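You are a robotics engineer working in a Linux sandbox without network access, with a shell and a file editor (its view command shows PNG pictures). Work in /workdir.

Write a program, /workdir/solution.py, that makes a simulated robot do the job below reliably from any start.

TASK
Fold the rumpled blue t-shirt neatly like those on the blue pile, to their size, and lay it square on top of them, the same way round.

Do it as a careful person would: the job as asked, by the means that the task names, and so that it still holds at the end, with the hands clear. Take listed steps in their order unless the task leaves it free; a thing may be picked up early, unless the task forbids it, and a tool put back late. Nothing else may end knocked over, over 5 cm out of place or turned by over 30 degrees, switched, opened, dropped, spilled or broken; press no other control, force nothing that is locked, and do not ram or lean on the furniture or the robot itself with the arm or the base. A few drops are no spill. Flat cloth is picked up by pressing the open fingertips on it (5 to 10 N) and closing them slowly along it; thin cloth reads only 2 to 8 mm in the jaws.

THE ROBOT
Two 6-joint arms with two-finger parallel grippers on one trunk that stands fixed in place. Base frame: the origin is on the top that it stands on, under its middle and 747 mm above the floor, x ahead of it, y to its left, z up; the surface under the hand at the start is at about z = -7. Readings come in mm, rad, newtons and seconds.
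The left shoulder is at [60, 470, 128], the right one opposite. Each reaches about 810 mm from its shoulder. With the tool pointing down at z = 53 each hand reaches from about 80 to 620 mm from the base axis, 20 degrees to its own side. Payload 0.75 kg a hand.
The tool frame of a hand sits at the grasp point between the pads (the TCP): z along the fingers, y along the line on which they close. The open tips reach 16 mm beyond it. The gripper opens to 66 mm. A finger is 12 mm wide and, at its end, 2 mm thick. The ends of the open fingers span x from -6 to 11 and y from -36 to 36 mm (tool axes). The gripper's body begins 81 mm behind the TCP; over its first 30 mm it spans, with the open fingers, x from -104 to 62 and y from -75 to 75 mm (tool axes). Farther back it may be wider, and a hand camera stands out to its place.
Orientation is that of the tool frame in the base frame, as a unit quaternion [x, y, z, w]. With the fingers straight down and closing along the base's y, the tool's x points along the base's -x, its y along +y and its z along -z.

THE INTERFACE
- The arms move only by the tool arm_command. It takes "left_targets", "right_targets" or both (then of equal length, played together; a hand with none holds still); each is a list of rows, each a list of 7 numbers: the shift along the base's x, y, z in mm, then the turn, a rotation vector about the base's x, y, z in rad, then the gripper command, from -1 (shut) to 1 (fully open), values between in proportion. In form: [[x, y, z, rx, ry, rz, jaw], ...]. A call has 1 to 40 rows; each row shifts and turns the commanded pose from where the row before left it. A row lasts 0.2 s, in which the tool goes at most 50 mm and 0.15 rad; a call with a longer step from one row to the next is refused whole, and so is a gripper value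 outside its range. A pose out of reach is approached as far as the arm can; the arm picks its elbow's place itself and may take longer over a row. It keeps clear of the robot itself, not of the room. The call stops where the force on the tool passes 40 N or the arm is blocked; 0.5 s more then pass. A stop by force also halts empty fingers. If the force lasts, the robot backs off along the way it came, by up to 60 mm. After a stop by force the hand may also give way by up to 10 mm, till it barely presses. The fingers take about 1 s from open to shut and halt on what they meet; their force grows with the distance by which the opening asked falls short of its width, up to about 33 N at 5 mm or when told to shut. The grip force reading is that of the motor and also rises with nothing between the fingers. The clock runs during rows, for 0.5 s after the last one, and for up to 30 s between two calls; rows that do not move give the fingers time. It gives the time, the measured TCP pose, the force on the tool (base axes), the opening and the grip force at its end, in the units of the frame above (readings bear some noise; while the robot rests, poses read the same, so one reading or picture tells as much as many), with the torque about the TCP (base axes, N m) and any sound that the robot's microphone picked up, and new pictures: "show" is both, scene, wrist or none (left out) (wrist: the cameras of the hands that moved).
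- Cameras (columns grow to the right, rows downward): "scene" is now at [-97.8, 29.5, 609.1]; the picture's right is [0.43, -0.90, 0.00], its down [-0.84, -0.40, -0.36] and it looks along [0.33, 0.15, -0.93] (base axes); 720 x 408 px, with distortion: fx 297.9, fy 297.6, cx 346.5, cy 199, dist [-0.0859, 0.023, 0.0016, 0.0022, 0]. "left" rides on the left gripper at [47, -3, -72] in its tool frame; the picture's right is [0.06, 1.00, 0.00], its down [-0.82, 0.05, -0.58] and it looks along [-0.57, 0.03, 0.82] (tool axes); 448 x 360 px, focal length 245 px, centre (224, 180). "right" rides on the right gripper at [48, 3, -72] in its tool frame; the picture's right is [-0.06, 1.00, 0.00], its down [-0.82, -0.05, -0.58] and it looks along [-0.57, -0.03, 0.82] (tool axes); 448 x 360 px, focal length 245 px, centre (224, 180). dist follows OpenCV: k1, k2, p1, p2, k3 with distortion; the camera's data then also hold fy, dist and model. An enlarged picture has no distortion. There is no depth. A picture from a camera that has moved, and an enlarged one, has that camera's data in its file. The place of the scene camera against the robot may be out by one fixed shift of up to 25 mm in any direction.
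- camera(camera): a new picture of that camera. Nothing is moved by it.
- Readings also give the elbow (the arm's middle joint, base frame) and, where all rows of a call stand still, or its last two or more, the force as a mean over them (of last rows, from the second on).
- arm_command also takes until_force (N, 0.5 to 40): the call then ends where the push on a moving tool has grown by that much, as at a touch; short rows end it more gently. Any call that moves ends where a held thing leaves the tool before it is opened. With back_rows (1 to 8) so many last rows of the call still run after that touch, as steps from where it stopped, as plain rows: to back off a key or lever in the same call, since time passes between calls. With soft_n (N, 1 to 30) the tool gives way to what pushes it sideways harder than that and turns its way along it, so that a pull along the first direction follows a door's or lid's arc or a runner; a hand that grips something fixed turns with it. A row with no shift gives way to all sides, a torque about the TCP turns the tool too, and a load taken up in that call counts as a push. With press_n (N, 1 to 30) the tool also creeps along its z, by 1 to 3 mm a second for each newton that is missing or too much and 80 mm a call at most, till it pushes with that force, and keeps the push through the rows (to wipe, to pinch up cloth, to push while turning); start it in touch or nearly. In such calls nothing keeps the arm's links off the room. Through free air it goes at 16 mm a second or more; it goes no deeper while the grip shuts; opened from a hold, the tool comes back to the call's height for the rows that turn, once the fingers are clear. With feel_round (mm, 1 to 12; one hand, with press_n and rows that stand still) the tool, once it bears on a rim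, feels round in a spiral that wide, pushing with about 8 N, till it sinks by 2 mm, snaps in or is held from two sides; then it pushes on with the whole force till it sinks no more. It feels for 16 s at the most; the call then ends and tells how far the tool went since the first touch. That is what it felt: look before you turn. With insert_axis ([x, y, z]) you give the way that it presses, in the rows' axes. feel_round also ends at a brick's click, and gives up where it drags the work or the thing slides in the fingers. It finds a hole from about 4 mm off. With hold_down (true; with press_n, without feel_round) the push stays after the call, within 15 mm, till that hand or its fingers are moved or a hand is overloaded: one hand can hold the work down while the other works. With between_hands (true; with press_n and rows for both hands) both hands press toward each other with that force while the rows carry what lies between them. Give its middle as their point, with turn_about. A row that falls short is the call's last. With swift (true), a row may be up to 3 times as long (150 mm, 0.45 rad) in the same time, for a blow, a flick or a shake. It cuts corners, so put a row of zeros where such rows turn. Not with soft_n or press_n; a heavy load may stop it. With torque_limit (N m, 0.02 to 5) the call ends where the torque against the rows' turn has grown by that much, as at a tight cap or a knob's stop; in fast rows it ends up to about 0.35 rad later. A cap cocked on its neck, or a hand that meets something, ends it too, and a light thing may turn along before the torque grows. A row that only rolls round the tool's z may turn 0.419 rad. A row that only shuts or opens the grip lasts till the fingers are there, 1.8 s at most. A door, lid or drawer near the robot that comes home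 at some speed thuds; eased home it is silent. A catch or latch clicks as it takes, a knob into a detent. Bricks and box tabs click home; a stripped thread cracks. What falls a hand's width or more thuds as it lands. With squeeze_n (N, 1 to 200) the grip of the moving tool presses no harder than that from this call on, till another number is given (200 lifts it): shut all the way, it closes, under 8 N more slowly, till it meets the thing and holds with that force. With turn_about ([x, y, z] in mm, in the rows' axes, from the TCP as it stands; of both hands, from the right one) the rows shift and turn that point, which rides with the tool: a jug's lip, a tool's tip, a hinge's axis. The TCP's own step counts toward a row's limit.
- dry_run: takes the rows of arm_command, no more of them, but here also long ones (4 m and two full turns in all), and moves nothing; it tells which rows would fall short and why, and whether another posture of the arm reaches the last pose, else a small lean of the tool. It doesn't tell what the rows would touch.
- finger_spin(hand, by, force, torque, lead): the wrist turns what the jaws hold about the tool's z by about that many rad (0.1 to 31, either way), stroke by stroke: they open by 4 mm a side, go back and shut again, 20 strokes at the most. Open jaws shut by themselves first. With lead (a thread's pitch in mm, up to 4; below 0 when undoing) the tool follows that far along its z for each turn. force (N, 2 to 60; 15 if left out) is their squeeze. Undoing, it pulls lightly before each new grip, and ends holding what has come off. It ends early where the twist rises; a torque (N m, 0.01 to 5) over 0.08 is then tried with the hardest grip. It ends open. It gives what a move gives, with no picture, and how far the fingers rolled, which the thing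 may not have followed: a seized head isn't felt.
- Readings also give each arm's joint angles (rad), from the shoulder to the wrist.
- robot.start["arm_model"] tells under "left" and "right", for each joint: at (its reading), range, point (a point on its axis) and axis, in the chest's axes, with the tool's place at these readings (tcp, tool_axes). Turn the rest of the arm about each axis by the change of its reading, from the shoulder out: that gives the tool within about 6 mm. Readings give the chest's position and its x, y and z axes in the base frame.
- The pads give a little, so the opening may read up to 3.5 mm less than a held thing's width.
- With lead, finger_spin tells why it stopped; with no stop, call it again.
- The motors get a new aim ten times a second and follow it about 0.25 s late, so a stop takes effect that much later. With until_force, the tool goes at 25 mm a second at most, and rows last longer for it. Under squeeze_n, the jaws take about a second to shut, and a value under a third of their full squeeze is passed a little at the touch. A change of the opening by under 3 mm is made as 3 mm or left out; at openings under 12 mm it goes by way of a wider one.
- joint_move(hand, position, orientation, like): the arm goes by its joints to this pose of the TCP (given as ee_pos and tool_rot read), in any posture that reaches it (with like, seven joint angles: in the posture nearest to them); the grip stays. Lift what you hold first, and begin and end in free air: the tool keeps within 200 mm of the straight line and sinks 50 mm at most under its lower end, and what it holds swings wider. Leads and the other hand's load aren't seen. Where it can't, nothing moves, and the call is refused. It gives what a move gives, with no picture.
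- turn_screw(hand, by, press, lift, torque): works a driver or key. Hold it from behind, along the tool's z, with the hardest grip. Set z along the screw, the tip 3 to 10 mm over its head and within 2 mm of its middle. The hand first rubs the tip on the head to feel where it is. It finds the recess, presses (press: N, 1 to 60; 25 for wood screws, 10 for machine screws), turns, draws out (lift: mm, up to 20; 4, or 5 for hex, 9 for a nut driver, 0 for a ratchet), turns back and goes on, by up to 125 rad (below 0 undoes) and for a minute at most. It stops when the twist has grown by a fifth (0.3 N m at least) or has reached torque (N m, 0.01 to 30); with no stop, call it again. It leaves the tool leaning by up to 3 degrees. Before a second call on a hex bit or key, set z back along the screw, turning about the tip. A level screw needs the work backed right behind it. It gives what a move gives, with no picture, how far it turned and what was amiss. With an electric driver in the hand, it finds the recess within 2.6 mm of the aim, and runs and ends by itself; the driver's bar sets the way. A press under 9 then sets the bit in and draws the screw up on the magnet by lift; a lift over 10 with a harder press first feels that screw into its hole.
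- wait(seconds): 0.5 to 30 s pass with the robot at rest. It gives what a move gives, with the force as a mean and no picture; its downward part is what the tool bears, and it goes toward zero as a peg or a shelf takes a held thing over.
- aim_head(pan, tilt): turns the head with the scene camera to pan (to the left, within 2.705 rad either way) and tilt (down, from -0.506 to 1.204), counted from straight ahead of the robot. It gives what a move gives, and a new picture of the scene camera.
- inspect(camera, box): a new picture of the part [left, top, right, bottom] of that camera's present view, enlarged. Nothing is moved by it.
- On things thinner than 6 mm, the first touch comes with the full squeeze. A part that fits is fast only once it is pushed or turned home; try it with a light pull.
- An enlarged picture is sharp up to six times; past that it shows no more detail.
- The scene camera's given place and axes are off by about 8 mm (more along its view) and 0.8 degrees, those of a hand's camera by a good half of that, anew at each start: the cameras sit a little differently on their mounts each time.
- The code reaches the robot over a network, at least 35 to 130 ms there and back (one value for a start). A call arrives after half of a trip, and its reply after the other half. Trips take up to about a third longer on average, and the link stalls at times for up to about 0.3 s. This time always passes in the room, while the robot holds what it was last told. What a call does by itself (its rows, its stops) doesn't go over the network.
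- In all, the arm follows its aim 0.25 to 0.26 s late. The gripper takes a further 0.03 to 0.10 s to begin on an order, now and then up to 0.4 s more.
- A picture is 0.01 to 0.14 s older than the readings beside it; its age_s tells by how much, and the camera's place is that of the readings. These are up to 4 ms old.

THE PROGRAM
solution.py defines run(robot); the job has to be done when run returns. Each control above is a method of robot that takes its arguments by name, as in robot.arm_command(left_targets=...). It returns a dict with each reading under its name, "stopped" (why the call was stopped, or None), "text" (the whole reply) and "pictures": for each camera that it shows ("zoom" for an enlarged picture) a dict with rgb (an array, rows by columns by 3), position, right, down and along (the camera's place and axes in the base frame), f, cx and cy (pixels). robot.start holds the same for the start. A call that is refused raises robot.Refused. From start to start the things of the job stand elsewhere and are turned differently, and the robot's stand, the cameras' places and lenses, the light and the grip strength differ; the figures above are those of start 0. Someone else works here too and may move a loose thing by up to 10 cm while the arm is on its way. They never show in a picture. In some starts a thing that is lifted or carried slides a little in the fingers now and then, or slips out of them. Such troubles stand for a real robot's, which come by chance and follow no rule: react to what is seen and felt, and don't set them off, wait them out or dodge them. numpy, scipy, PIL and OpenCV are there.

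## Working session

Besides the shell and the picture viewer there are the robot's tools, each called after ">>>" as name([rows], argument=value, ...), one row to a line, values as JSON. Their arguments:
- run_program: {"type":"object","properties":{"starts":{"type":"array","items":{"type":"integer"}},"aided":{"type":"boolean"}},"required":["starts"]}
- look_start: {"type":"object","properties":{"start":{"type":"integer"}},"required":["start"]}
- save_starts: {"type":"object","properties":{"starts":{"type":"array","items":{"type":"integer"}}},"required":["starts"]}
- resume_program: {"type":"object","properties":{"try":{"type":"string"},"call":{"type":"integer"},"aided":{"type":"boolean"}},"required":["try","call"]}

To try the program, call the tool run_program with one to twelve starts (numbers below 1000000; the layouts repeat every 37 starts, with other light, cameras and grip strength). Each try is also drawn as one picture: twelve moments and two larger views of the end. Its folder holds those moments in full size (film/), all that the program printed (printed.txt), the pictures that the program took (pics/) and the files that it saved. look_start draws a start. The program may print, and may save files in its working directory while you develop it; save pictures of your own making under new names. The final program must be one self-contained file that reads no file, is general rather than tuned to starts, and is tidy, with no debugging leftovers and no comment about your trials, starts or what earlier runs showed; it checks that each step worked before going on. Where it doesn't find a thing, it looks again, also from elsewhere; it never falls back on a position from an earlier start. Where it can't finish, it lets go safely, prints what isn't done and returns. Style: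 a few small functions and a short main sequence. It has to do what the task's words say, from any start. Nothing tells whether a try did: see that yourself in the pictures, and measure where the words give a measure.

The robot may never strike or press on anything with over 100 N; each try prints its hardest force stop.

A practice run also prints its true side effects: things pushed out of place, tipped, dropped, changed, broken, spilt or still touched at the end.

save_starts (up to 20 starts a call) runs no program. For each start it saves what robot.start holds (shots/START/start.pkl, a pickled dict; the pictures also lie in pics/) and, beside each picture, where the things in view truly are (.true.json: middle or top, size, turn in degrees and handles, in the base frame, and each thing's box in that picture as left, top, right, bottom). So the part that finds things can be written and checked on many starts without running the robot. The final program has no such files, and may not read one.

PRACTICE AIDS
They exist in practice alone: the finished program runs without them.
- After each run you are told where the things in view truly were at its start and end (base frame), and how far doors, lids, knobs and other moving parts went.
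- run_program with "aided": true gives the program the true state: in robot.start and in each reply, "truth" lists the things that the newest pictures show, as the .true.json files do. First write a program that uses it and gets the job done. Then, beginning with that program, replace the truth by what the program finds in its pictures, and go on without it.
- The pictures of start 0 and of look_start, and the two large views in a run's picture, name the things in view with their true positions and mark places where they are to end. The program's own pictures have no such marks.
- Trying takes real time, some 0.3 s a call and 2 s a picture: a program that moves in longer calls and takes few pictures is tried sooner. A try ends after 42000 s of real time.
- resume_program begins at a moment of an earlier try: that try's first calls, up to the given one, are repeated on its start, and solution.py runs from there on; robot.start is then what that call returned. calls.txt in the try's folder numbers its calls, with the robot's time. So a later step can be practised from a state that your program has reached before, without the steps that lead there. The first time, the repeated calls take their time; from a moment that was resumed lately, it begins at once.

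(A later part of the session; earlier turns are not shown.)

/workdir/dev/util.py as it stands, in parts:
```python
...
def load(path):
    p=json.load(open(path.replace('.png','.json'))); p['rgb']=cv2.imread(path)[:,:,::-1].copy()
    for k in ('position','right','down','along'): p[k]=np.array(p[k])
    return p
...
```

```bash
cd /workdir && cat src/a_vision.py src/b_rig.py
```

```text
"""Fold the rumpled t-shirt like those on the pile and lay it on top of them.

Lengths are in mm and angles in degrees. All planning is done in a work frame: the base frame,
mirrored where needed so that the pile is on the left.
"""
import cv2
import numpy as np
from scipy import ndimage
from scipy.optimize import least_squares
from scipy.spatial import cKDTree
from scipy.spatial.transform import Rotation

# The robot.
L, R = HANDS = ("left", "right")
OUT = {L: 1, R: -1}
SHOULDER = {L: np.array([60.0, 470, 128]), R: np.array([60.0, -470, 128])}
PLATE = (170, 364)  # front and inner edge of the black plates under the arms
TIP = np.array([2.5, 0, 16])  # fingertips in the tool frame
DOWN = Rotation.from_quat([0, 1, 0, 0])

# Top views are maps of the table with this cell size and extent.
CELL, ORIGIN, CELLS = 2.0, np.array([-200.0, -600.0]), (440, 600)
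GRID = ORIGIN + CELL * np.stack(np.indices(CELLS), -1)


class Setback(Exception):
    """A step did not work."""


# ---------------------------------------------------------------- geometry

def unit(deg):
    return np.array([np.cos(np.radians(deg)), np.sin(np.radians(deg))])


def angle(v):
    return float(np.degrees(np.arctan2(v[1], v[0])))


def wrap(deg, period=360):
    return (deg + period / 2) % period - period / 2


def length(v):
    return np.linalg.norm(v, axis=-1)


def project(cam, points):
    """Pixels at which a camera sees the points."""
    d = np.asarray(points, float) - cam["position"]
    depth = np.maximum(d @ cam["along"], 1e-3)
    x, y = d @ cam["right"] / depth, d @ cam["down"] / depth
    k1, k2, p1, p2, k3 = cam["dist"]
    r2 = np.minimum(x * x + y * y, 4)
    k = 1 + k1 * r2 + k2 * r2 ** 2 + k3 * r2 ** 3
    x, y = x * k + 2 * p1 * x * y + p2 * (r2 + 2 * x * x), y * k + p1 * (r2 + 2 * y * y) + 2 * p2 * x * y
    return np.stack([cam["cx"] + cam["f"] * x, cam["cy"] + cam["fy"] * y], -1)


def on_plane(cam, pixels, z):
    """Points at height z that a camera sees at the pixels."""
    matrix = np.array([[cam["f"], 0, cam["cx"]], [0, cam["fy"], cam["cy"]], [0, 0, 1]])
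    x, y = cv2.undistortPoints(pixels.reshape(-1, 1, 2), matrix, cam["dist"]).reshape(-1, 2).T
    rays = cam["along"] + np.outer(x, cam["right"]) + np.outer(y, cam["down"])
    return (cam["position"] + rays * (z - cam["position"][2]) / rays[:, 2:])[:, :2]


def sample(cam, points):
    """Colours that a camera sees at a 2-d array of points; NaN outside its picture."""
    uv = project(cam, points).astype(np.float32)
    return cv2.remap(cam["rgb"].astype(np.float32), uv[..., 0], uv[..., 1], cv2.INTER_LINEAR,
                     borderValue=(np.nan,) * 3)


def at_height(points, z):
    points = np.asarray(points, float)
    return np.concatenate([points, np.full(points.shape[:-1] + (1,), z)], -1)


def remounted(cam, error):
    """The camera with a shift of its place and a turn about its own axes applied."""
    axes = Rotation.from_rotvec(error[3:]).as_matrix() @ [cam["right"], cam["down"], cam["along"]]
    return dict(cam, position=cam["position"] + error[:3], right=axes[0], down=axes[1], along=axes[2])


def mounting_error(cam):
    """Shift and turn of the scene camera that put the edges of the arms' plates in their places."""
    front = [([PLATE[0], s * y], [1, 0]) for s in (1, -1) for y in range(PLATE[1] + 8, PLATE[1] + 205, 6)]
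    inner = [([x, s * PLATE[1]], [0, -s]) for s in (1, -1) for x in range(-126, PLATE[0] - 7, 6)]
    points, normals = np.array(front + inner, float).transpose(1, 0, 2)
    error, scale = np.zeros(6), np.array([15, 15, 15, 0.01, 0.01, 0.01])
    for reach in (45, 12, 8):
        guess = remounted(cam, error)
        probes = at_height(points[:, None] + normals[:, None] * np.arange(-reach, reach, 0.5)[:, None], 0)
        warmth = sample(guess, probes) @ [1, 0, -0.5]
        rise = ndimage.gaussian_filter1d(np.nan_to_num(warmth), 2, axis=1, order=1)
        good = np.isfinite(warmth).all(1)
        good &= rise.max(1) > 0.3 * np.percentile(rise.max(1)[good], 70)
        pixels = project(guess, probes[np.arange(len(points)), rise.argmax(1)])[good]

        def misfit(e):
            off = (on_plane(remounted(cam, e), pixels, 0) - points[good]) * normals[good]
            return np.r_[off.sum(1), 1.5 * e / scale]
        error = least_squares(misfit, error, loss="soft_l1" if reach > 20 else "cauchy",
                              f_scale=1.5, x_scale=scale).x
    return error


# ---------------------------------------------------------------- pictures

def blueness(rgb):
    red, green, blue = np.moveaxis(cv2.GaussianBlur(np.nan_to_num(rgb), (0, 0), 0.7) + 6, -1, 0)
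    return np.log((green + blue) / (2 * red))


def blobs(mask, least):
    """Connected parts of a mask of at least so many mm2, holes filled, the largest first."""
    labels, count = ndimage.label(ndimage.binary_opening(ndimage.binary_fill_holes(mask)))
    sizes = np.bincount(labels.ravel())[1:] * CELL ** 2
    return [labels == i + 1 for i in np.argsort(-sizes) if sizes[i] >= least]


def outline(mask):
    """Points along the edge of a blob in a top view."""
    contour = max(cv2.findContours(mask.astype(np.uint8), cv2.RETR_EXTERNAL, cv2.CHAIN_APPROX_NONE)[0], key=len)
    return ORIGIN + CELL * contour[:, 0, ::-1]


def emblem(rgb, cloth):
    """Mask of the yellow print on the cloth."""
    red, green, blue = np.moveaxis(np.nan_to_num(rgb), -1, 0)
    return ndimage.binary_opening(cloth & (red > 1.5 * blue + 10) & (green > 1.3 * blue + 10))


def far_edge(rgb):
    """The table's far edge as (x at y = 0, dx/dy): the nearest line that is no longer table-coloured."""
    logs = np.log(cv2.GaussianBlur(rgb, (0, 0), 1.5) + 8)
    cloth = ndimage.binary_dilation(ndimage.binary_fill_holes(blueness(rgb) > 0.3), iterations=8)
    known = np.isfinite(logs[..., 0]) & ~cloth
    known &= (np.abs(GRID[..., 1]) < 420) & (GRID[..., 0] > 190)
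    change = logs - np.median(logs[known & (GRID[..., 0] < 250)], axis=0)
    other = (change[..., 0] < -0.55) | (np.abs(change[..., 0] - change[..., 2]) > 0.3) | (change[..., 1] < -0.55)
    x, y = GRID[known].T
    found = []
    for slope in np.arange(-0.2, 0.2, 0.01):
        rows = ((x - slope * y) / 4).astype(int)
        share = np.bincount(rows, other[known]) / (np.bincount(rows) + 20)
        first = np.argmax(share > 0.2) if share.max() > 0.2 else len(share) - 3
        found.append((first + share[first + 1] - share[first - 2], 4.0 * first, slope))
    return max(found)[1:]


def corners(mask, radius=45):
    """Tips of a blob as (point, outward direction), the sharpest first."""
    edge, inside = outline(mask), GRID[mask]
    near = cKDTree(inside).query_ball_point(edge, radius)
    found = []
    for i in np.argsort([len(n) for n in near]):
        if len(near[i]) * CELL ** 2 < 0.42 * np.pi * radius ** 2 and all(length(edge[i] - p) > radius for p, _ in found):
            found.append((edge[i], angle(edge[i] - inside[near[i]].mean(0))))
    return found


# ---------------------------------------------------------------- the robot

# Balls (x, y, z from the fingertips in tool axes; radius) that enclose the body of a gripper.
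BODY = np.array([[-87, 0, -126, 35], [0, 45, -116, 32], [0, -45, -116, 32], [45, 0, -96, 22],
                 [0, 0, -166, 40], [0, 0, -216, 40]], float)
POLE = np.array([-0.27, 0, 0.96])  # the head's pole leans back from the origin


class Rig:
    """The robot and what it knows of the room, in the work frame."""

    def __init__(self, robot):
        self.robot, self.now = robot, dict(robot.start)
        self.mirror = np.ones(3)
        self.opening = {L: 40, R: 40}
        self.error = np.zeros(6)
        self.blue = 0.33
        self.table, self.edge, self.pile = -4.0, (1000.0, 0.0), None
        self.scene = None

    def name(self, hand):
        return hand if self.mirror[1] > 0 else HANDS[hand == L]

    def read(self, hand, what):
        return np.array(self.now[f"{self.name(hand)}_{what}"], float)

    def rot(self, hand):
        return Rotation.from_quat(self.read(hand, "tool_rot") * np.r_[self.mirror * self.mirror[1], 1])

    def tip(self, hand):
        return self.read(hand, "ee_pos") * self.mirror + self.rot(hand).apply(TIP)

    def heading(self, hand):
        return wrap(angle(self.rot(hand).apply([0, 1, 0])) - 90)

    def holds(self, hand):
        return 0.3 < self.read(hand, "finger_gap") < 25

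    def room(self, point):
        """Distance of a point from the table's far edge."""
        point = np.asarray(point)
        return self.edge[0] + self.edge[1] * point[..., 1] - point[..., 0]

    # -- looking

    def camera(self, picture):
        cam = {k: np.asarray(picture[k], float) for k in ("position", "right", "down", "along", "f", "cx", "cy")}
        dist = picture.get("dist")
        cam.update(rgb=picture["rgb"], fy=picture.get("fy", cam["f"]),
                   dist=np.zeros(5) if dist is None else np.array(dist, float))
        cam = remounted(cam, self.error)
        return dict(cam, **{k: cam[k] * self.mirror for k in ("position", "right", "down", "along")})

    def aim(self, tilt):
        self.now.update(self.robot.aim_head(pan=0.0, tilt=tilt))
        self.scene = self.now["pictures"]["scene"]
        return self.camera(self.scene)

    def look(self, points, tilt=1.15):
        """An enlarged picture of the scene camera that takes in the points."""
        if abs(self.now["head pan, tilt"][1] - tilt) > 0.03:
            self.aim(tilt)
        pixels = project(self.camera(self.scene), points).reshape(-1, 2)
        size = self.scene["rgb"].shape[1::-1]
        box = [*np.maximum(pixels.min(0), 0), *np.minimum(pixels.max(0), size)]
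        return self.camera(self.robot.inspect(camera="scene", box=[int(v) for v in box])["pictures"]["zoom"])

    # -- planning

    def options(self, hand, tip, heading, roll=0, strict=False):
        """Orientations of a hand, their costs and the places of the gripper's balls, the best first.

        The hand closes across its heading, pitches along it and rolls about it (fingers to its left).
        """
        pitches, rolls = (a.ravel() for a in np.meshgrid(np.arange(-48, 91, 3), roll if strict else np.arange(-70, 71, 5)))
        turns = Rotation.from_euler("ZXY", np.c_[np.full(len(rolls), heading), rolls, -pitches], degrees=True) * DOWN
        balls = np.asarray(tip, float) + np.einsum("nij,kj->nki", turns.as_matrix(), BODY[:, :3])
        wrist = balls[:, -1] - SHOULDER[hand]
        reach, out = length(wrist), length(wrist[:, :2])
        slope = np.arctan2(out, wrist[:, 2]) + np.arccos(np.clip(reach / 600 - 6 / reach, -1, 1))
        forearm = np.c_[wrist[:, :2] * (np.sin(slope) / out)[:, None], np.cos(slope)]
        bend = np.arccos(np.clip((forearm * turns.apply([0, 0, 1])).sum(1), -1, 1))
        gaps = [balls[..., 2] - 5, length(balls - (balls @ POLE)[..., None] * POLE) - 50,
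                length(np.maximum(balls - SHOULDER[hand], [-np.inf, -np.inf, 0])) - 100]
        if self.edge[0] > 540:
            gaps.append(self.room(balls) - 10)
        if self.pile is not None:
            gaps.append(np.hypot(self.pile.distance(balls[..., :2]), np.maximum(balls[..., 2] - self.pile.top, 0)) - 8)
        faults = [0 * reach, reach - 585, 200 * (bend - 2.1), 100 - wrist[:, :2] @ unit(angle(tip - SHOULDER[hand]))]
        fault = np.max(faults + [(BODY[:, 3] - gap).max(1) for gap in gaps], axis=0)
        costs = (pitches ** 2 + 3 * (rolls - roll) ** 2) / 40 + 30 * fault
        best = np.argsort(costs)[:150]
        return turns[best], costs[best], balls[best]

    def poses(self, stage):
        """The poses for a stage, which gives a place and a heading for each hand, with the hands apart."""
        turns, costs, balls = zip(*[self.options(h, *goal) for h, goal in stage.items()])
        best = [0] * len(stage)
        if len(stage) == 2 and length(balls[0][0, 0] - balls[1][0, 0]) < 400:
            gaps = length(balls[0][:, None, :, None] - balls[1][None, :, None]) - BODY[:, 3] - BODY[:, 3:]
            total = costs[0][:, None] + costs[1] + 30 * np.maximum(20 - gaps.min((2, 3)), 0)
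            best = np.unravel_index(total.argmin(), total.shape)
        return {h: (np.asarray(stage[h][0], float), t[int(i)]) for h, t, i in zip(stage, turns, best)}

    def stance(self, hand, point, headings):
        """The heading nearest to one of the given ones in which a hand can pinch at a point."""
        bearing = angle(point - SHOULDER[hand][:2])
        found = []
        for off in range(-90, 90, 10):
            for heading in np.add(headings, off):
                twist = abs(wrap(heading - bearing))
                cost = self.options(hand, [*point, self.table], heading, 0, True)[1][0]
                found.append((0.4 * cost + abs(off) + 0.1 * twist + 5 * max(twist - 140, 0), wrap(heading)))
        cost, heading = min(found)
        if cost > 250:
            raise Setback("a place to be pinched is out of reach")
        return heading

    # -- moving

    def play(self, rows, **options):
        jaws = {h: float(np.clip(self.opening[h] / 33 - 1, -1, 1)) for h in rows}
        flip = np.r_[self.mirror, self.mirror * self.mirror[1]]
        targets = {f"{self.name(h)}_targets": [[*map(float, flip * r), jaws[h]] for r in rows[h]] for h in rows}
        self.now.update(self.robot.arm_command(**targets, **options))

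    def follow(self, poses, step=45, **options):
        """Take the fingertips along straight lines through the poses."""
        state = {h: (self.tip(h), self.rot(h)) for h in poses[0]}
        held = [h for h in state if self.opening[h] == 0 and self.holds(h)]
        rows = {h: [] for h in state}
        for pose in poses:
            legs = {h: (p - state[h][0], (r * state[h][1].inv()).as_rotvec()) for h, (p, r) in pose.items()}
            count = int(max(max(length(v) / step, length(w) / 0.14) for v, w in legs.values())) + 1
            for h, (shift, turn) in legs.items():
                for _ in range(count):
                    p, r = state[h]
                    state[h] = p + shift / count, Rotation.from_rotvec(turn / count) * r
                    rows[h].append([*(shift / count + r.apply(TIP) - state[h][1].apply(TIP)), *(turn / count)])
        for i in range(0, len(rows[h]), 40):
            self.play({h: r[i:i + 40] for h, r in rows.items()}, **options)
            if not all(self.holds(h) for h in held):
                raise Setback("the shirt slipped out of the fingers")
            if self.now["stopped"]:
                break
        if "until_force" not in options and max(length(self.tip(h) - state[h][0]) for h in state) > 50:
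            raise Setback("an arm did not get to its place")

    def move(self, *stages, **options):
        self.follow([self.poses(stage) for stage in stages], **options)

    def shift(self, shifts, **options):
        self.follow([{h: (self.tip(h) + v, self.rot(h)) for h, v in shifts.items()}], **options)

    def grip(self, hands, opening, rows=1, **options):
        self.opening.update(dict.fromkeys(hands, opening))
        self.play({h: np.zeros((rows, 6)) for h in hands}, **options)

    def press(self, places, opening, force, level):
        """Set the fingertips down at a point and a heading for each hand; gives the height they reach."""
        def above(z):
            return {h: ([*point, level + z], heading, 0, True) for h, (point, heading) in places.items()}
        self.opening.update(dict.fromkeys(places, opening))
        self.move(above(110), above(45))
        self.move(above(8), step=20)
        for _ in range(4):
            before = np.array([self.tip(h)[2] for h in places])
            self.grip(places, opening, 5, press_n=force)
            heights = np.array([self.tip(h)[2] for h in places])
            if max(before - heights) < force:
                return heights.min()
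        raise Setback("the fingers found no surface")

    def pinch(self, places):
        """Pinch up the cloth, trying again more widely with a hand that comes up empty."""
        empty = places
        for opening in (40, 54, 66):
            self.table = (self.table + self.press(empty, opening, 8, self.table) - 1) / 2
            self.grip(empty, 0)
            empty = {h: place for h, place in places.items() if not self.holds(h)}
            if not empty:
                return self.shift(dict.fromkeys(places, [0, 0, 35]))
        raise Setback("the fingers did not catch the cloth")

    def release(self, hands, rise=90):
        """Let go and back off along the fingers."""
        self.grip(hands, 26)
        self.shift({h: rise / 2 * ([0, 0, 1] - self.rot(h).apply([0, 0, 1])) for h in hands})

    def park(self, hands=HANDS):
        """Move up and out of the camera's way."""
        self.follow([{h: (np.maximum(self.tip(h), [-np.inf, -np.inf, 130]), self.rot(h)) for h in hands},
                     self.poses({h: ([300, 480 * OUT[h], 240], -45 * OUT[h]) for h in hands})])
```

```bash
cd /workdir && cat src/c_survey.py src/c_z_pattern.py src/d_unfold.py dev/wrap.py dev/j3.py dev/mk.py dev/show.py
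```

```text
# ---------------------------------------------------------------- finding things

class Pile:
    """The pile of folded shirts: middle, size, height and the direction of the collars."""

    def __init__(self, rig, top):
        cam = rig.look(at_height([[-120, 0], [-120, 460], [rig.edge[0], 0], [rig.edge[0], 460]], top / 2))
        self.top = top
        views = [sample(cam, at_height(GRID, z)) for z in (rig.table + 5, top)]
        self.shadow, upper = [max(blobs(blueness(v) > rig.blue, 15000) or [GRID[..., 0] > np.inf],
                                  key=lambda m: emblem(v, m).sum()) for v in views]
        spot = emblem(views[1], upper)
        if spot.sum() * CELL ** 2 < 500:
            raise Setback("the pile is not in sight")
        middle, size, turn = cv2.minAreaRect(outline(self.shadow & upper).astype(np.float32))
        turn += 90 * (size[0] < size[1])
        self.middle, self.width, self.length = np.array(middle), min(size) + 12, max(size) + 16
        self.collar = wrap(turn + 180 * ((GRID[spot].mean(0) - middle) @ unit(turn) > 0))
        self.side = cv2.boxPoints((middle, (self.length, self.width), turn))[:, 1].min()

    def distance(self, points):
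        local = (points - self.middle) @ np.array([unit(self.collar), unit(self.collar + 90)]).T
        return length(np.maximum(np.abs(local) - [self.length / 2, self.width / 2], 0))


def shirt_view(rig):
    """Top view of the work area and the mask of the loose shirt in it."""
    far = min(rig.edge[0] + 20, 520)
    cam = rig.look(at_height([[-90, -440], [-90, 260], [far, -440], [far, 260]], 0))
    view = sample(cam, at_height(GRID, rig.table + 4))
    cloth = (blueness(view) > rig.blue) & ~ndimage.binary_dilation(rig.pile.shadow, iterations=3)
    found = blobs(cloth, 4000)
    if not found:
        raise Setback("the shirt is not in sight")
    return view, found[0]


def survey(rig):
    """Calibrate the camera, choose the work frame, and find the table and the pile."""
    rig.park()
    rig.error = mounting_error(rig.aim(1.15))
    view = sample(rig.camera(rig.scene), at_height(GRID, rig.table))
    rig.blue = 0.55 * np.median(blueness(view)[blueness(view) > rig.blue])
    spots = [emblem(view, m) for m in blobs(blueness(view) > rig.blue, 15000)]
    if not np.any(spots):
        raise Setback("the pile is not in sight")
    rig.mirror[1] = np.sign(GRID[max(spots, key=np.sum)][:, 1].mean())
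    rig.edge = far_edge(sample(rig.camera(rig.scene), at_height(GRID, rig.table)))
    pile = Pile(rig, rig.table + 60)
    top = rig.press({L: (pile.middle, angle(pile.middle - SHOULDER[L][:2]))}, 20, 3, pile.top + 6)
    rig.park([L])
    rig.pile = Pile(rig, top)


# A flat shirt: u across from its middle, v up from its hem. Its sides are folded in along u = +-FOLD.
HEM, CUFF, SLEEVE, FOLD, NECK = np.array([[152, 0], [205, 208], [255, 295], [95, 390], [57, 418]], float)
HALF = np.array([HEM, [160, 235], CUFF, SLEEVE, [138, 361], FOLD, NECK, [30, 406]])
PATTERN = np.r_[HALF, HALF[::-1] * [-1, 1]]
RIM = np.concatenate([np.linspace(a, b, int(length(b - a) / 5), endpoint=False)
                      for a, b in zip(PATTERN, np.roll(PATTERN, -1, 0))])


def turned(points, deg):
    return np.asarray(points) @ np.array([unit(deg), unit(deg + 90)])


class Shirt:
    """The flat pattern, matched to the part of the shirt that lies on the table in front of the hands."""

    def __init__(self, view, mask, flat):
        self.flat, self.face_up = flat, emblem(view, mask).sum() * CELL ** 2 > 150
        self.depth = CELL * (ndimage.distance_transform_edt(mask) - ndimage.distance_transform_edt(~mask))
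        votes = cv2.resize(np.float32(flat * (2.0 * mask - 1)), None, fx=0.25, fy=0.25, interpolation=cv2.INTER_AREA)
        cell, middle, found = 4 * CELL, np.array([0, 220]), []
        for turn in range(-180, 180, 3):
            shape = turned(PATTERN - middle, turn)[:, ::-1] / cell + 40
            stencil = cv2.fillPoly(np.zeros((81, 81), np.float32), [np.int32(shape * 8)], 1, shift=3)
            score = cv2.filter2D(votes, -1, stencil, borderType=cv2.BORDER_CONSTANT)
            best = ORIGIN + cell * (np.array(np.unravel_index(score.argmax(), score.shape)) + 0.4)
            found.append((score.max() / votes.clip(0).sum(), *(best - turned(middle, turn)), turn))
        self.found = found
        self.match, *pose = max(found)
        self.pose, self.misfit = self.refine(np.array(pose), np.ones(len(RIM)))

    def refine(self, start, weights):
        """The pose that best lays the weighted rim on the outline, and how far off it still is."""
        def read(field, pose):
            cells = (pose[:2] + turned(RIM, pose[2]) - ORIGIN) / CELL
            return ndimage.map_coordinates(field, cells.T, order=1, output=float)
        weights = weights * read(self.flat, start)
        pose = least_squares(lambda p: np.r_[weights * read(self.depth, p), 0.1 * (p - start)], start,
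                             loss="soft_l1", f_scale=3).x
        return pose, np.abs(read(self.depth, pose)) @ weights / max(weights.sum(), 1e-6)

    def find(self, point):
        """Where a point of the pattern lies, how the cloth is turned there, and the misfit around it."""
        pose, misfit = self.refine(self.pose, np.exp(-(length(RIM - point) / 130) ** 2))
        return pose[:2] + turned(point, pose[2]), pose[2], misfit

    def spot(self, place):
        """The point of the pattern that lies at a place."""
        return turned(place - self.pose[:2], -self.pose[2])


# ---------------------------------------------------------------- opening the shirt out

def nip(rig, hand, tip, outward, bite=24):
    """The place for a pinch that takes so much of an edge or corner, with one finger outside it."""
    point = tip - (bite - 20) * unit(outward)
    return point, rig.stance(hand, point, [outward + 90, outward - 90])


def take_tip(rig, hand, toward=None):
    """Pinch the shirt's sharpest tip, or the one that lies farthest in a direction."""
    _, mask = shirt_view(rig)
    tips = corners(mask, 45 if toward is None else 25)
    if toward is not None:
        tips.sort(key=lambda c: -c[0] @ unit(toward))
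    for tip, outward in tips:
        try:
            place = nip(rig, hand, tip, outward)
        except Setback:
            continue
        if rig.room(tip) > 20:
            return rig.pinch({hand: place})
    raise Setback("no tip of the shirt is within reach")


def trail(rig):
    """Let the shirt hang from the right hand and lay it out straight, lowest point first."""
    x = np.clip(rig.edge[0] - 160, 170, 240)
    y = min(rig.pile.side - 60, 60)
    here = rig.tip(R)
    rig.move({R: ([(here[0] + x) / 2, here[1], max(here[2], 250)], rig.heading(R))},
             {R: ([x, y - 80, 450], 70)}, {R: ([x, y, 520], 70)})
    rig.grip([R], 0, 4)
    rig.move({R: ([x, y, 470], 70)}, {R: ([x, y - 140, 350], 70)}, {R: ([x, y - 270, 230], 80)},
             {R: ([240, y - 480, 25], 90)}, step=32)


def lay_out(rig, crease=False):
    """Hang the shirt from both hands and lay it out away from the robot, along the table's far edge.

    With crease, the hands hold a shoulder and the hem's corner, and that side is folded in on the way.
    """
    away, lever, hang = -angle([1, rig.edge[1]]), 50, 300 if crease else 270
    span = length(rig.tip(L) - rig.tip(R)) + 15
    y = turned(rig.pile.middle, -away)[1] - rig.pile.width / 2 + (-45 if crease else 20)
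    last = min(rig.edge[0] - 35, 380 if crease else 430)
    first = last - 1.25 * hang - 30 if crease else max(last - 1.25 * hang - 30, 60)

    def stage(x, z, swing=0, slack=0):
        left, right = turned([[max(x, 70) - lever * unit(swing)[1], y], [x, y - span + slack]], away)
        out = right - SHOULDER[R][:2]
        push = out * max(115 / length(out) - 1, 0)
        z += rig.table
        high = max(z + lever * unit(swing)[0], rig.pile.top + 50 - 4 * rig.pile.distance(left + push))
        return {L: ([*(left + push), high], away - 90, swing / 3), R: ([*(right + push), z], away + 90, swing / 3)}
    rig.move({h: (np.maximum(rig.tip(h), [130, -np.inf, 170]), rig.heading(h)) for h in HANDS},
             stage(230, hang + 60), stage(first, hang + 40), step=38)
    rig.move(stage(first, hang + 10), step=10)
    stages = [stage(min(first + 30 + 1.25 * (hang - z), last), z + 8) for z in np.linspace(hang - 45, 0, 7)]
    rig.move(*stages, stage(last, 10, 45 * crease), stage(last, 10, 85 * crease, 15), step=32)


def laid_shirt(rig):
    """The shirt as it lies in front of the hands that have laid it out."""
    view, mask = shirt_view(rig)
    ahead = (GRID - rig.tip(R)[:2]) @ unit(-angle([1, rig.edge[1]]))
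    return Shirt(view, mask, (ahead < -50) & ~rig.pile.shadow & np.isfinite(view[..., 0]))


# ================================================================ DEV ONLY
import time as _time, sys as _sys, traceback as _tb, pickle as _pk
_T0=_time.time(); _N=[0]
def log(*a): print(*a,file=open('log.txt','a'))
def _where():
    f=_sys._getframe(2); n=[]
    while f and f.f_code.co_name not in('run','job'):
        if f.f_code.co_name[0] not in '_<': n.append(f.f_code.co_name)
        f=f.f_back
    return '.'.join([x for x in n[::-1] if x!='follow'][-3:])
def _state(s,hands=()):
    r=s.now; t=[t for t in r.get('truth') or [] if 'own_corners' in t]
    I=lambda v:str(np.round(v).astype(int).tolist()).replace(' ','')
    return ' '.join([f"#{_N[0]} t{r['time']} r{_time.time()-_T0:.0f} {(r['stopped'] or '')[:80]}"]+[f"|{h[0]} {I(s.tip(h))} h{s.heading(h):.0f} t{np.degrees(np.arccos(np.clip(-s.rot(h).apply([0,0,1])[2],-1,1))):.0f} F{I(s.read(h,'force')*s.mirror)} g{s.read(h,'finger_gap')}" for h in hands]+[' T'+I(np.array(t[0]['own_corners']+[t[0]['neck']])*s.mirror) if t else ''])
class _Count:
    def __init__(s,r): s._r=r
    def __getattr__(s,k):
        v=getattr(s._r,k)
        if k in('start','Refused'): return v
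        def f(**kw): _N[0]+=1; return v(**kw)
        return f
_play=Rig.play
def _p(s,rows,**o):
    _play(s,rows,**o); log(_where(),_state(s,rows))
Rig.play=_p
def _save(name,im): cv2.imwrite(f'v{_N[0]:03d}_{name}.png',np.ascontiguousarray(np.nan_to_num(im).clip(0,255).astype(np.uint8)[:,:,::-1]))
_last={}
def _px(p): return (int(CELLS[1]-1-round((p[1]-ORIGIN[1])/CELL)),int(CELLS[0]-1-round((p[0]-ORIGIN[0])/CELL)))
def _flush(): cv2.imwrite(_last['name'],_last['im'][70:410,110:570,::-1])
_sv=shirt_view
def shirt_view(rig,*a,**k):
    view,mask=_sv(rig,*a,**k); im=np.ascontiguousarray(np.nan_to_num(view).astype(np.uint8)[::-1,::-1])
    np.savez_compressed(f'm{_N[0]:03d}.npz',mask=mask,view=np.nan_to_num(view).astype(np.uint8))
    for x in range(-100,600,100):
        for y in range(-500,400,100): cv2.drawMarker(im,_px((x,y)),(255,255,0) if x*y else (255,255,255),0,3)
    _last.update(im=im,name=f'v{_N[0]:03d}_top.png'); _flush(); return view,mask
def mark(pts,col=(255,0,255)):
    for p in np.reshape(pts,(-1,2)): cv2.circle(_last['im'],_px(p),1,col,-1)
    _flush()
_press=Rig.press
def _pr(s,places,opening,*a,**k):
    if _last:
        for h,(p,hd) in places.items():
            d=unit(hd+90)*opening/2; cv2.line(_last['im'],_px(p-d),_px(p+d),(255,0,0) if h==R else (0,255,0),1)
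        _flush()
    return _press(s,places,opening,*a,**k)
Rig.press=_pr
_init=Shirt.__init__
def _i(s,*a,**k):
    _init(s,*a,**k); log('shirt',round(s.match,2),s.pose.round(),round(s.misfit,1),'up' if s.face_up else 'down')
    for p in s.pose[:2]+turned(RIM[::2],s.pose[2]): cv2.circle(_last['im'],_px(p),0,(255,0,255),-1)
    _flush()
Shirt.__init__=_i
_survey=survey
def survey(rig):
    _survey(rig); p=rig.pile
    log('survey',rig.mirror[1],np.round(rig.edge,2),'pile',p.middle.round(),round(p.collar,1),round(p.width),round(p.length),round(p.top,1),'table',round(rig.table,1))
    _pk.dump({k:(dict(v.__dict__,shadow=np.packbits(v.shadow)) if k=='pile' else v) for k,v in rig.__dict__.items() if k not in('robot','now','scene','opening')},open('state.pkl','wb'))
def resumed(robot,state,n):
    import zlib,base64
    rig=Rig(robot); st=_pk.loads(zlib.decompress(base64.b64decode(state))); _N[0]=n
    p=Pile.__new__(Pile); p.__dict__=st['pile']; p.shadow=np.unpackbits(p.shadow)[:CELLS[0]*CELLS[1]].reshape(CELLS)>0; st['pile']=p; rig.__dict__.update(st)
    open('state.pkl','wb').write(zlib.decompress(base64.b64decode(state)))
    rig.aim(1.15); rig.opening={h:0 if rig.read(h,'finger_gap')<18 else float(rig.read(h,'finger_gap')) for h in HANDS}
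    return rig
STATE=None
def run(robot):
    robot=_Count(robot)
    try:
        rig=resumed(robot,*STATE) if STATE else Rig(robot)
        job(rig)
    except Exception as e:
        log('FAILED',_tb.format_exc()[-700:] if not isinstance(e,Setback) else e)
def job(rig):
    rig.shift({R:[0,75,5]}); rig.release([R])
    s=laid_shirt(rig)
    side=np.sign(s.spot(rig.tip(L)[:2])[0])
    p,turn,m=s.find((FOLD-[0,22])*[side,1])
    rig.pinch({R:(p,rig.stance(R,p,[turn-90]))})
    lay_out(rig,True)
    laid_shirt(rig)
    rig.release(HANDS); rig.park(); shirt_view(rig)
# usage: mk.py dev/jN.py [run call]  -> solution.py = src/[a-y]_*.py + dev/wrap.py + job (+ saved survey state for resuming)
import sys,glob,zlib,base64
s=''.join(open(f).read() for f in sorted(glob.glob('src/[a-y]_*.py')))+open('dev/wrap.py').read()+open(sys.argv[1]).read()
if len(sys.argv)>2: s+='\nSTATE=(%r,%d)\n'%(base64.b64encode(zlib.compress(open(f'runs/{sys.argv[2]}/state.pkl','rb').read())),int(sys.argv[3]))
compile(s,'s','exec'); open('solution.py','w').write(s)
# usage: show.py ncols height path...   (paths relative to runs/, .png optional; globs ok) -> tmp/a.png
import sys,glob,os
sys.path.insert(0,'/workdir')
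from dev.util import *
if os.path.exists('tmp/a.png'): os.remove('tmp/a.png')
n,h=int(sys.argv[1]),int(sys.argv[2]); ims=[]
for a in sys.argv[3:]:
    for f in sorted(glob.glob('runs/'+a+('' if a.endswith(('.png','.jpg')) else '.png'))):
        im=cv2.imread(f)[:,:,::-1]; s=h/im.shape[0]
        im=cv2.resize(im,None,fx=s,fy=s,interpolation=cv2.INTER_AREA if s<1 else cv2.INTER_CUBIC)
        cv2.putText(im,f[5:-4].replace('_start',':').replace('pics/',''),(3,12),0,0.4,(255,255,255),1); ims.append(im)
save('tmp/a.png',grid(ims,n))
```

```bash
cd /workdir && ls runs/027_start45 runs/027_start45/film && cat runs/027_start45/log.txt && python3 dev/show.py 3 340 '027_start45/v*top'
```

```text
runs/027_start45:
calls.txt
film
film.png
log.txt
m033.npz
m042.npz
m046.npz
pics
printed.txt
solution.py
state.pkl
v033_top.png
v042_top.png
v046_top.png

runs/027_start45/film:
00_56s.png
01_61s.png
02_61s.png
03_66s.png
04_75s.png
05_75s.png
06_80s.png
07_80s.png
08_88s.png
09_93s.png
10_93s.png
11_93s.png
shift #30 t61.8 r51  |r [419,-340,8] h89 t1 F[-10,-3,-1] g4.8  T[[332,-131,-5],[362,77,8],[157,-98,-2],[414,-330,6],[286,-319,-5]]
release.grip #31 t62.9 r59  |r [418,-339,8] h89 t1 F[-5,-4,0] g26.0  T[[331,-125,-5],[363,77,7],[154,-99,-3],[405,-331,12],[288,-315,-5]]
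release.shift #32 t63.9 r64  |r [421,-338,82] h89 t3 F[-2,0,-5] g26.0  T[[331,-125,-5],[363,77,7],[154,-99,-3],[403,-330,16],[288,-315,-5]]
shirt 0.95 [522.  16. 148.] 5.6 up
pinch.press.move #34 t66.2 r79  |r [244,-240,64] h61 t2 F[2,1,3] g40.0  T[[331,-125,-5],[363,77,7],[154,-99,-3],[404,-330,16],[288,-315,-5]]
pinch.press.move #35 t67.4 r86  |r [238,-245,3] h60 t0 F[0,2,4] g40.0  T[[331,-125,-5],[363,77,7],[155,-99,-3],[404,-330,16],[288,-315,-5]]
pinch.press.grip #36 t69.0 r95  |r [239,-243,-4] h60 t1 F[-1,-1,18] g40.0  T[[331,-125,-5],[363,77,7],[155,-99,-3],[404,-330,16],[288,-314,-5]]
pinch.grip #37 t74.5 r125  |r [239,-242,-4] h60 t1 F[-1,1,11] g4.0  T[[330,-123,-5],[363,77,7],[151,-116,-2],[404,-329,16],[277,-305,-5]]
pinch.shift #38 t75.3 r130  |r [233,-252,14] h60 t2 F[-2,-1,-7] g3.6  T[[328,-122,-5],[363,77,7],[150,-117,-4],[404,-329,16],[276,-310,-5]]
lay_out.move #39 t80.0 r167  |l [72,6,375] h-84 t26 F[0,0,-4] g2.4 |r [19,-356,350] h96 t5 F[-2,3,9] g3.6  T[[90,-42,95],[75,7,375],[8,-271,202],[51,-329,54],[19,-382,283]]
lay_out.move #40 t81.7 r179  |l [68,16,365] h-84 t19 F[-1,12,-12] g2.4 |r [14,-364,305] h96 t1 F[-1,4,8] g3.6  T[[103,-21,82],[71,16,365],[30,-253,175],[75,-302,13],[27,-390,237]]
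lay_out.move #41 t87.8 r226  |l [328,40,3] h-84 t29 F[3,-8,1] g2.4 |r [412,-314,1] h97 t31 F[-12,-4,1] g3.6  T[[137,-23,-5],[332,43,2],[268,-244,5],[134,-317,-6],[364,-363,-5]]
shirt 0.91 [ 265.   12. -162.] 8.9 down
release.grip #43 t89.1 r239  |l [329,40,3] h-84 t29 F[3,-4,-1] g25.6 |r [413,-314,1] h97 t31 F[-12,-4,0] g25.6  T[[137,-23,-5],[337,42,9],[268,-244,5],[134,-317,-6],[365,-365,-5]]
release.shift #44 t90.1 r247  |l [307,36,75] h-85 t29 F[0,0,-4] g26.4 |r [433,-309,72] h97 t33 F[-6,-2,-5] g25.6  T[[137,-23,-5],[379,56,4],[268,-244,5],[134,-317,-6],[365,-365,-5]]
park #45 t93.3 r254  |l [299,477,259] h-44 t2 F[-5,0,-5] g26.4 |r [309,-478,252] h46 t1 F[7,1,6] g25.6  T[[137,-23,-5],[379,56,4],[268,-244,5],[134,-317,-6],[365,-365,-5]]
```

View /workdir/tmp/a.png

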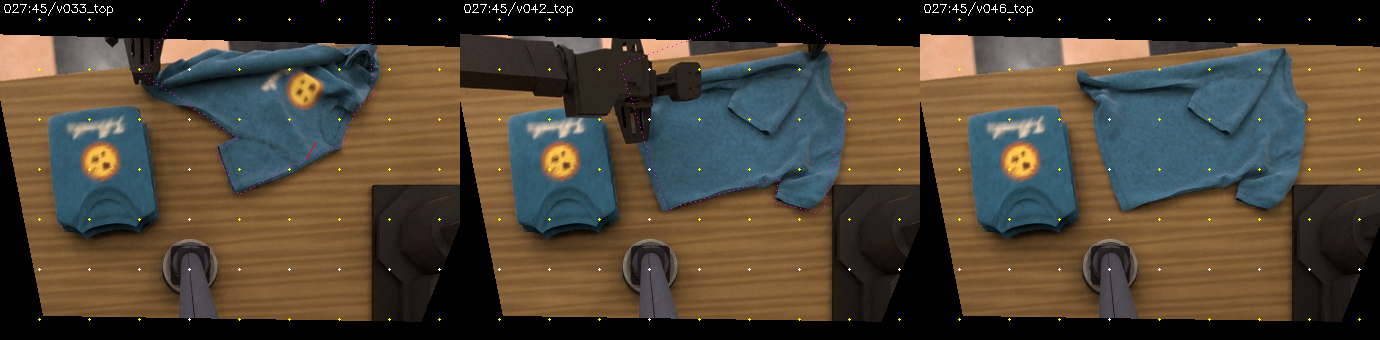

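View /workdir/start0/pics/000_scene.png

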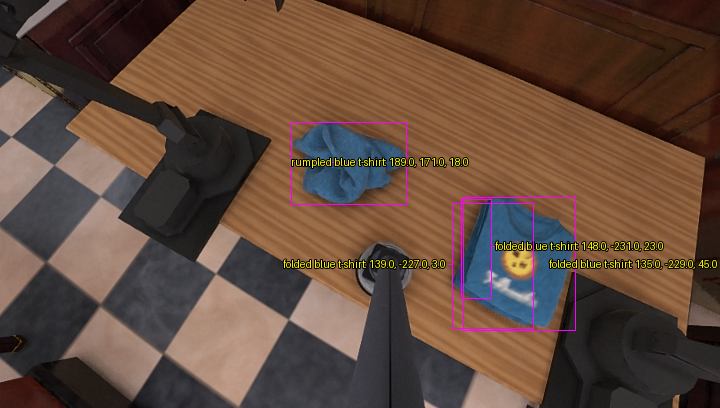

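```bash
cd /workdir && cat dev/off.py && python3 -c "
import pickle,numpy as np
d=pickle.load(open('dev/layouts.pkl','rb'))
print(type(d))
it=d.items() if isinstance(d,dict) else enumerate(d)
for k,v in it: print(k,[np.round(x,2).tolist() if not isinstance(x,(str,dict)) else x for x in (v.values() if isinstance(v,dict) else v)])
"; cat runs/027_start45/printed.txt | head -20; ls runs/024_start45/pics | head; python3 -c "
import json;print(json.load(open('/workdir/shots/0/pics/000_scene.true.json')))" 2>/dev/null | head -c 2500
```

```text
# offline helpers: exec(open('dev/off.py').read())
import sys,glob,json,os
sys.path.insert(0,'/workdir')
from dev.util import load,grid,save
if os.path.exists('tmp/a.png'): os.remove('tmp/a.png')
for f in sorted(glob.glob('src/[a-y]_*.py')): exec(open(f).read())
def ld(f):
    p=load(f); p['dist']=np.array(p.get('dist') or [0]*5,float); p.setdefault('fy',p['f']); return p
def px(p): return tuple(((np.asarray(p[:2])-ORIGIN)/CELL).round().astype(int)[::-1].tolist())
<class 'dict'>
000_left.json
000_left.png
000_right.json
000_right.png
000_scene.json
000_scene.png
002_scene.json
002_scene.png
003_zoom.json
003_zoom.png
{'time_s': 0.0, 'things': [{'name': 'rumpled blue t-shirt', 'centre': [189.0, 171.0, 18.0], 'corners': [[110.0, 109.0, 24.0], [264.0, 58.0, 0.0], [249.0, 269.0, 0.0], [90.0, 232.0, -2.0]], 'top_z': 66.0, 'own_corners': [[205.0, 160.0, -6.0], [186.0, 224.0, -6.0], [173.0, 264.0, -2.0], [236.0, 83.0, -6.0]], 'lies_open': 0.24, 'neck': [217.0, 282.0, -6.0], 'box': [291, 122, 406, 204]}, {'name': 'folded blue t-shirt', 'centre': [135.0, -229.0, 45.0], 'size': [189.0, 229.0, 21.0], 'yaw': -93.0, 'tilt': 0, 'foot_top_z': [34.0, 55.0], 'box': [463, 197, 575, 330]}, {'name': 'folded blue t-shirt', 'centre': [148.0, -231.0, 23.0],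 'size': [189.0, 229.0, 21.0], 'yaw': -92.0, 'tilt': 0, 'foot_top_z': [11.0, 36.0], 'box': [461, 199, 491, 298]}, {'name': 'folded blue t-shirt', 'centre': [139.0, -227.0, 3.0], 'size': [189.0, 229.0, 21.0], 'yaw': -94.0, 'tilt': 0, 'foot_top_z': [-10.0, 15.0], 'box': [452, 203, 533, 328]}]}Traceback (most recent call last):
  File "<string>", line 6, in <module>
    for k,v in it: print(k,[np.round(x,2).tolist() if not isinstance(x,(str,dict)) else x for x in (v.values() if isinstance(v,dict) else v)])
                            ~~~~~~~~^^^^^
    return _wrapfunc(a, 'round', decimals=decimals, out=out)
    return _wrapit(obj, method, *args, **kwds)
    conv = _array_converter(obj)
ValueError: setting an array element with a sequence. The requested array has an inhomogeneous shape after 1 dimensions. The detected shape was (2,) + inhomogeneous part.
```

```bash
cd /workdir && python3 -c "
import pickle,numpy as np
d=pickle.load(open('dev/layouts.pkl','rb'))
def f(x):
    if isinstance(x,(tuple,list)): return [f(y) for y in x]
    if isinstance(x,dict): return {k:f(v) for k,v in x.items()}
    return np.round(x,2).tolist()
for k,v in d.items(): print(k,str(f(v)).replace(' ','').replace('.0,',',').replace('.0]',']'))
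"
```

```text
0 [[[135,-229,45],-93],[189,171,18],[636,0.05]]
1 [[[255,279,52],90],[290,-128,23],[484,-0.01]]
2 [[[184,232,51],87],[200,-207,25],[400,0.04]]
3 [[[240,218,52],91],[228,-202,26],[468,-0.02]]
4 [[[84,-241,49],-94],[179,192,20],[592,0.08]]
5 [[[203,244,43],94],[262,-199,17],[440,-0.07]]
6 [[[137,192,48],92],[147,-170,22],[368,-0.04]]Traceback (most recent call last):
  File "<string>", line 8, in <module>
    for k,v in d.items(): print(k,str(f(v)).replace(' ','').replace('.0,',',').replace('.0]',']'))
                                      ~^^^
  File "<string>", line 5, in f
    if isinstance(x,(tuple,list)): return [f(y) for y in x]
                                           ~^^^
  File "<string>", line 7, in f
    return np.round(x,2).tolist()
           ~~~~~~~~^^^^^
    return _wrapfunc(a, 'round', decimals=decimals, out=out)
    return _wrapit(obj, method, *args, **kwds)
    result = getattr(arr, method)(*args, **kwds)
TypeError: unsupported operand type(s) for *: 'NoneType' and 'float'
```

```bash
cd /workdir && python3 -c "
import pickle,numpy as np
d=pickle.load(open('dev/layouts.pkl','rb'))
def f(x):
    if x is None: return None
    if isinstance(x,(tuple,list)): return [f(y) for y in x]
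    if isinstance(x,dict): return {k:f(v) for k,v in x.items()}
    return np.round(x,2).tolist()
for k,v in list(d.items())[7:]: print(k,str(f(v)).replace(' ','').replace('.0,',',').replace('.0]',']'))
"
```

```text
7 [[[121,-224,47],-96],[182,146,21],None]
8 [[[176,163,45],96],[295,-241,19],[420,-0.1]]
9 [[[160,-225,50],-94],[225,192,24],None]
10 [[[198,261,45],90],[165,-198,18],None]
11 [[[205,158,49],92],[253,-268,20],[432,-0.03]]
12 [[[155,195,50],84],[153,-241,23],[360,0.12]]
13 [[[172,247,45],93],[238,-104,19],None]
14 [[[257,242,50],84],[255,-147,24],None]
15 [[[163,267,51],97],[161,225,24],[424,-0.12]]
16 [[[175,239,47],91],[224,-90,20],None]
17 [[[209,201,48],95],[283,-221,21],None]
18 [None,[36,-176,25],[252,-0.11]]
19 [[[49,183,44],93],[58,-216,17],[332,-0.06]]
20 [[[168,249,44],91],[240,-166,17],None]
21 [[[237,298,49],93],[279,-72,17],[480,-0.05]]
22 [[[202,172,47],90],[235,-209,21],None]
23 [[[114,224,46],96],[126,-220,20],[368,-0.1]]
24 [[[123,-234,47],-88],[70,-185,16],[608,-0.02]]
25 [[[216,209,48],89],[224,-83,16],[440,0.01]]
26 [[[188,191,51],91],[246,-270,24],[416,-0.01]]
27 [[[124,-239,51],-91],[101,208,25],[612,0.01]]
28 [[[199,168,48],93],[199,-179,22],[432,-0.06]]
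29 [[[241,240,45],90],[206,-161,18],None]
30 [[[188,239,50],89],[211,-172,23],None]
31 [[[229,207,52],84],[147,-218,17],[432,0.1]]
32 [[[122,195,46],95],[201,-236,18],[364,-0.09]]
33 [[[216,239,44],94],[286,-161,18],None]
34 [[[233,211,50],85],[179,-214,24],[440,0.09]]
35 [[[107,232,51],96],[107,-203,24],[364,-0.1]]
36 [[[210,226,45],89],[262,-180,19],None]
```

```bash
cd /workdir && ls runs/024_*/v*top.png runs/023_*/v*top.png | tr '\n' ' '; for d in runs/024_*; do echo $d; tail -n 2 $d/log.txt | cut -c1-260; done; python3 dev/show.py 4 270 $(for d in runs/024_*; do ls $d/v*top.png | tail -1 | cut -c6-; done)
```

```text
runs/023_start38/v010_top.png runs/023_start38/v018_top.png runs/023_start39/v010_top.png runs/023_start39/v018_top.png runs/023_start39/v034_top.png runs/023_start40/v010_top.png runs/023_start40/v018_top.png runs/023_start40/v034_top.png runs/023_start43/v010_top.png runs/023_start43/v018_top.png runs/023_start45/v010_top.png runs/023_start45/v018_top.png runs/023_start58/v010_top.png runs/023_start58/v018_top.png runs/023_start58/v034_top.png runs/024_start37/v010_top.png runs/024_start38/v010_top.png runs/024_start38/v018_top.png runs/024_start39/v010_top.png runs/024_start39/v018_top.png runs/024_start39/v029_top.png runs/024_start40/v010_top.png runs/024_start40/v018_top.png runs/024_start41/v010_top.png runs/024_start41/v018_top.png runs/024_start41/v033_top.png runs/024_start43/v010_top.png runs/024_start43/v022_top.png runs/024_start43/v033_top.png runs/024_start45/v010_top.png runs/024_start45/v018_top.png runs/024_start45/v029_top.png runs/024_start58/v010_top.png runs/024_start58/v018_top.png runs/024_start58/v029_top.png runs/024_start37
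take_tip.pinch.grip #22 t31.6 r116  |r [183,-303,-4] h-27 t0 F[1,1,3] g0.0  T[[205,-160,-9],[186,-224,-8],[173,-264,-5],[236,-84,-9],[219,-294,-8]]
FAILED the fingers did not catch the cloth
runs/024_start38
move #32 t61.2 r371 stopped in row 15 (left hand): the force on the tool passed its limit at 46 N (t |l [358,196,66] h-91 t6 F[10,-10,4] g2.8 |r [349,-281,25] h90 t1 F[7,7,-2] g3.1  T[[286,-5,1],[360,204,70],[114,73,1],[331,-289,31],[182,-163,13]]
FAILED an arm did not get to its place
runs/024_start39
move #27 t50.0 r287  |l [74,157,335] h-90 t0 F[1,-15,8] g3.0 |r [75,-288,335] h90 t0 F[1,12,8] g2.4  T[[111,-56,164],[102,118,318],[79,141,331],[59,-284,338],[93,-79,232]]
move #28 t53.6 r317  |l [355,160,15] h-90 t2 F[-6,-1,0] g3.1 |r [345,-290,13] h90 t2 F[0,7,3] g2.4  T[[269,-51,-5],[392,130,3],[363,145,8],[335,-287,24],[314,-76,-1]]
runs/024_start40
spread.tighten.move #25 t54.9 r330 stopped in row 20 (right hand): the held thing left the tool; the commanded pose |r [243,-402,396] h90 t7 F[1,0,3] g0.0  T[[246,199,113],[243,122,362],[249,127,34],[247,30,18],[256,70,4]]
FAILED the shirt slipped out of the fingers
runs/024_start41
move #31 t59.4 r275  |l [73,165,334] h-90 t0 F[0,-16,8] g2.4 |r [74,-279,335] h90 t0 F[-1,12,8] g2.4  T[[109,153,185],[60,170,252],[12,-147,177],[58,-134,89],[74,-275,310]]
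move #32 t63.1 r295  |l [371,168,15] h-90 t1 F[-8,0,1] g2.4 |r [374,-283,12] h90 t1 F[-7,2,0] g2.4  T[[271,157,-1],[292,166,21],[207,-149,20],[162,-123,-2],[357,-276,7]]
runs/024_start43
move #31 t59.7 r298  |l [75,112,337] h-90 t0 F[2,-15,8] g2.8 |r [162,-377,338] h90 t4 F[0,2,2] g2.1  T[[163,-284,77],[103,-7,66],[70,109,334],[115,-370,316],[115,-128,242]]
move #32 t63.3 r322  |l [316,114,22] h-91 t2 F[0,-7,4] g2.8 |r [342,-379,8] h90 t0 F[1,6,5] g2.1  T[[199,-277,-3],[148,-8,7],[314,113,20],[311,-376,-4],[299,-129,1]]
runs/024_start45
move #27 t56.1 r373  |l [75,72,338] h-90 t3 F[2,-6,2] g2.4 |r [179,-397,336] h90 t3 F[1,6,6] g4.8  T[[165,-151,186],[78,72,339],[111,-80,76],[179,-390,333],[172,-308,143]]
move #28 t59.7 r402  |l [358,75,8] h-91 t1 F[-5,3,1] g2.4 |r [422,-401,9] h89 t0 F[2,6,4] g4.8  T[[331,-144,-5],[359,75,9],[157,-98,-1],[415,-391,9],[286,-320,-5]]
runs/024_start58
move #27 t51.5 r315  |l [73,221,335] h-90 t1 F[0,-12,8] g2.9 |r [74,-240,335] h90 t0 F[0,8,4] g2.9  T[[129,-1,180],[73,220,344],[80,217,328],[57,-242,328],[94,-33,237]]
move #28 t55.1 r349  |l [370,222,11] h-90 t2 F[-8,0,2] g2.9 |r [371,-242,7] h90 t1 F[-7,1,2] g2.9  T[[296,12,-2],[371,221,21],[378,217,8],[361,-245,19],[309,-32,10]]
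```

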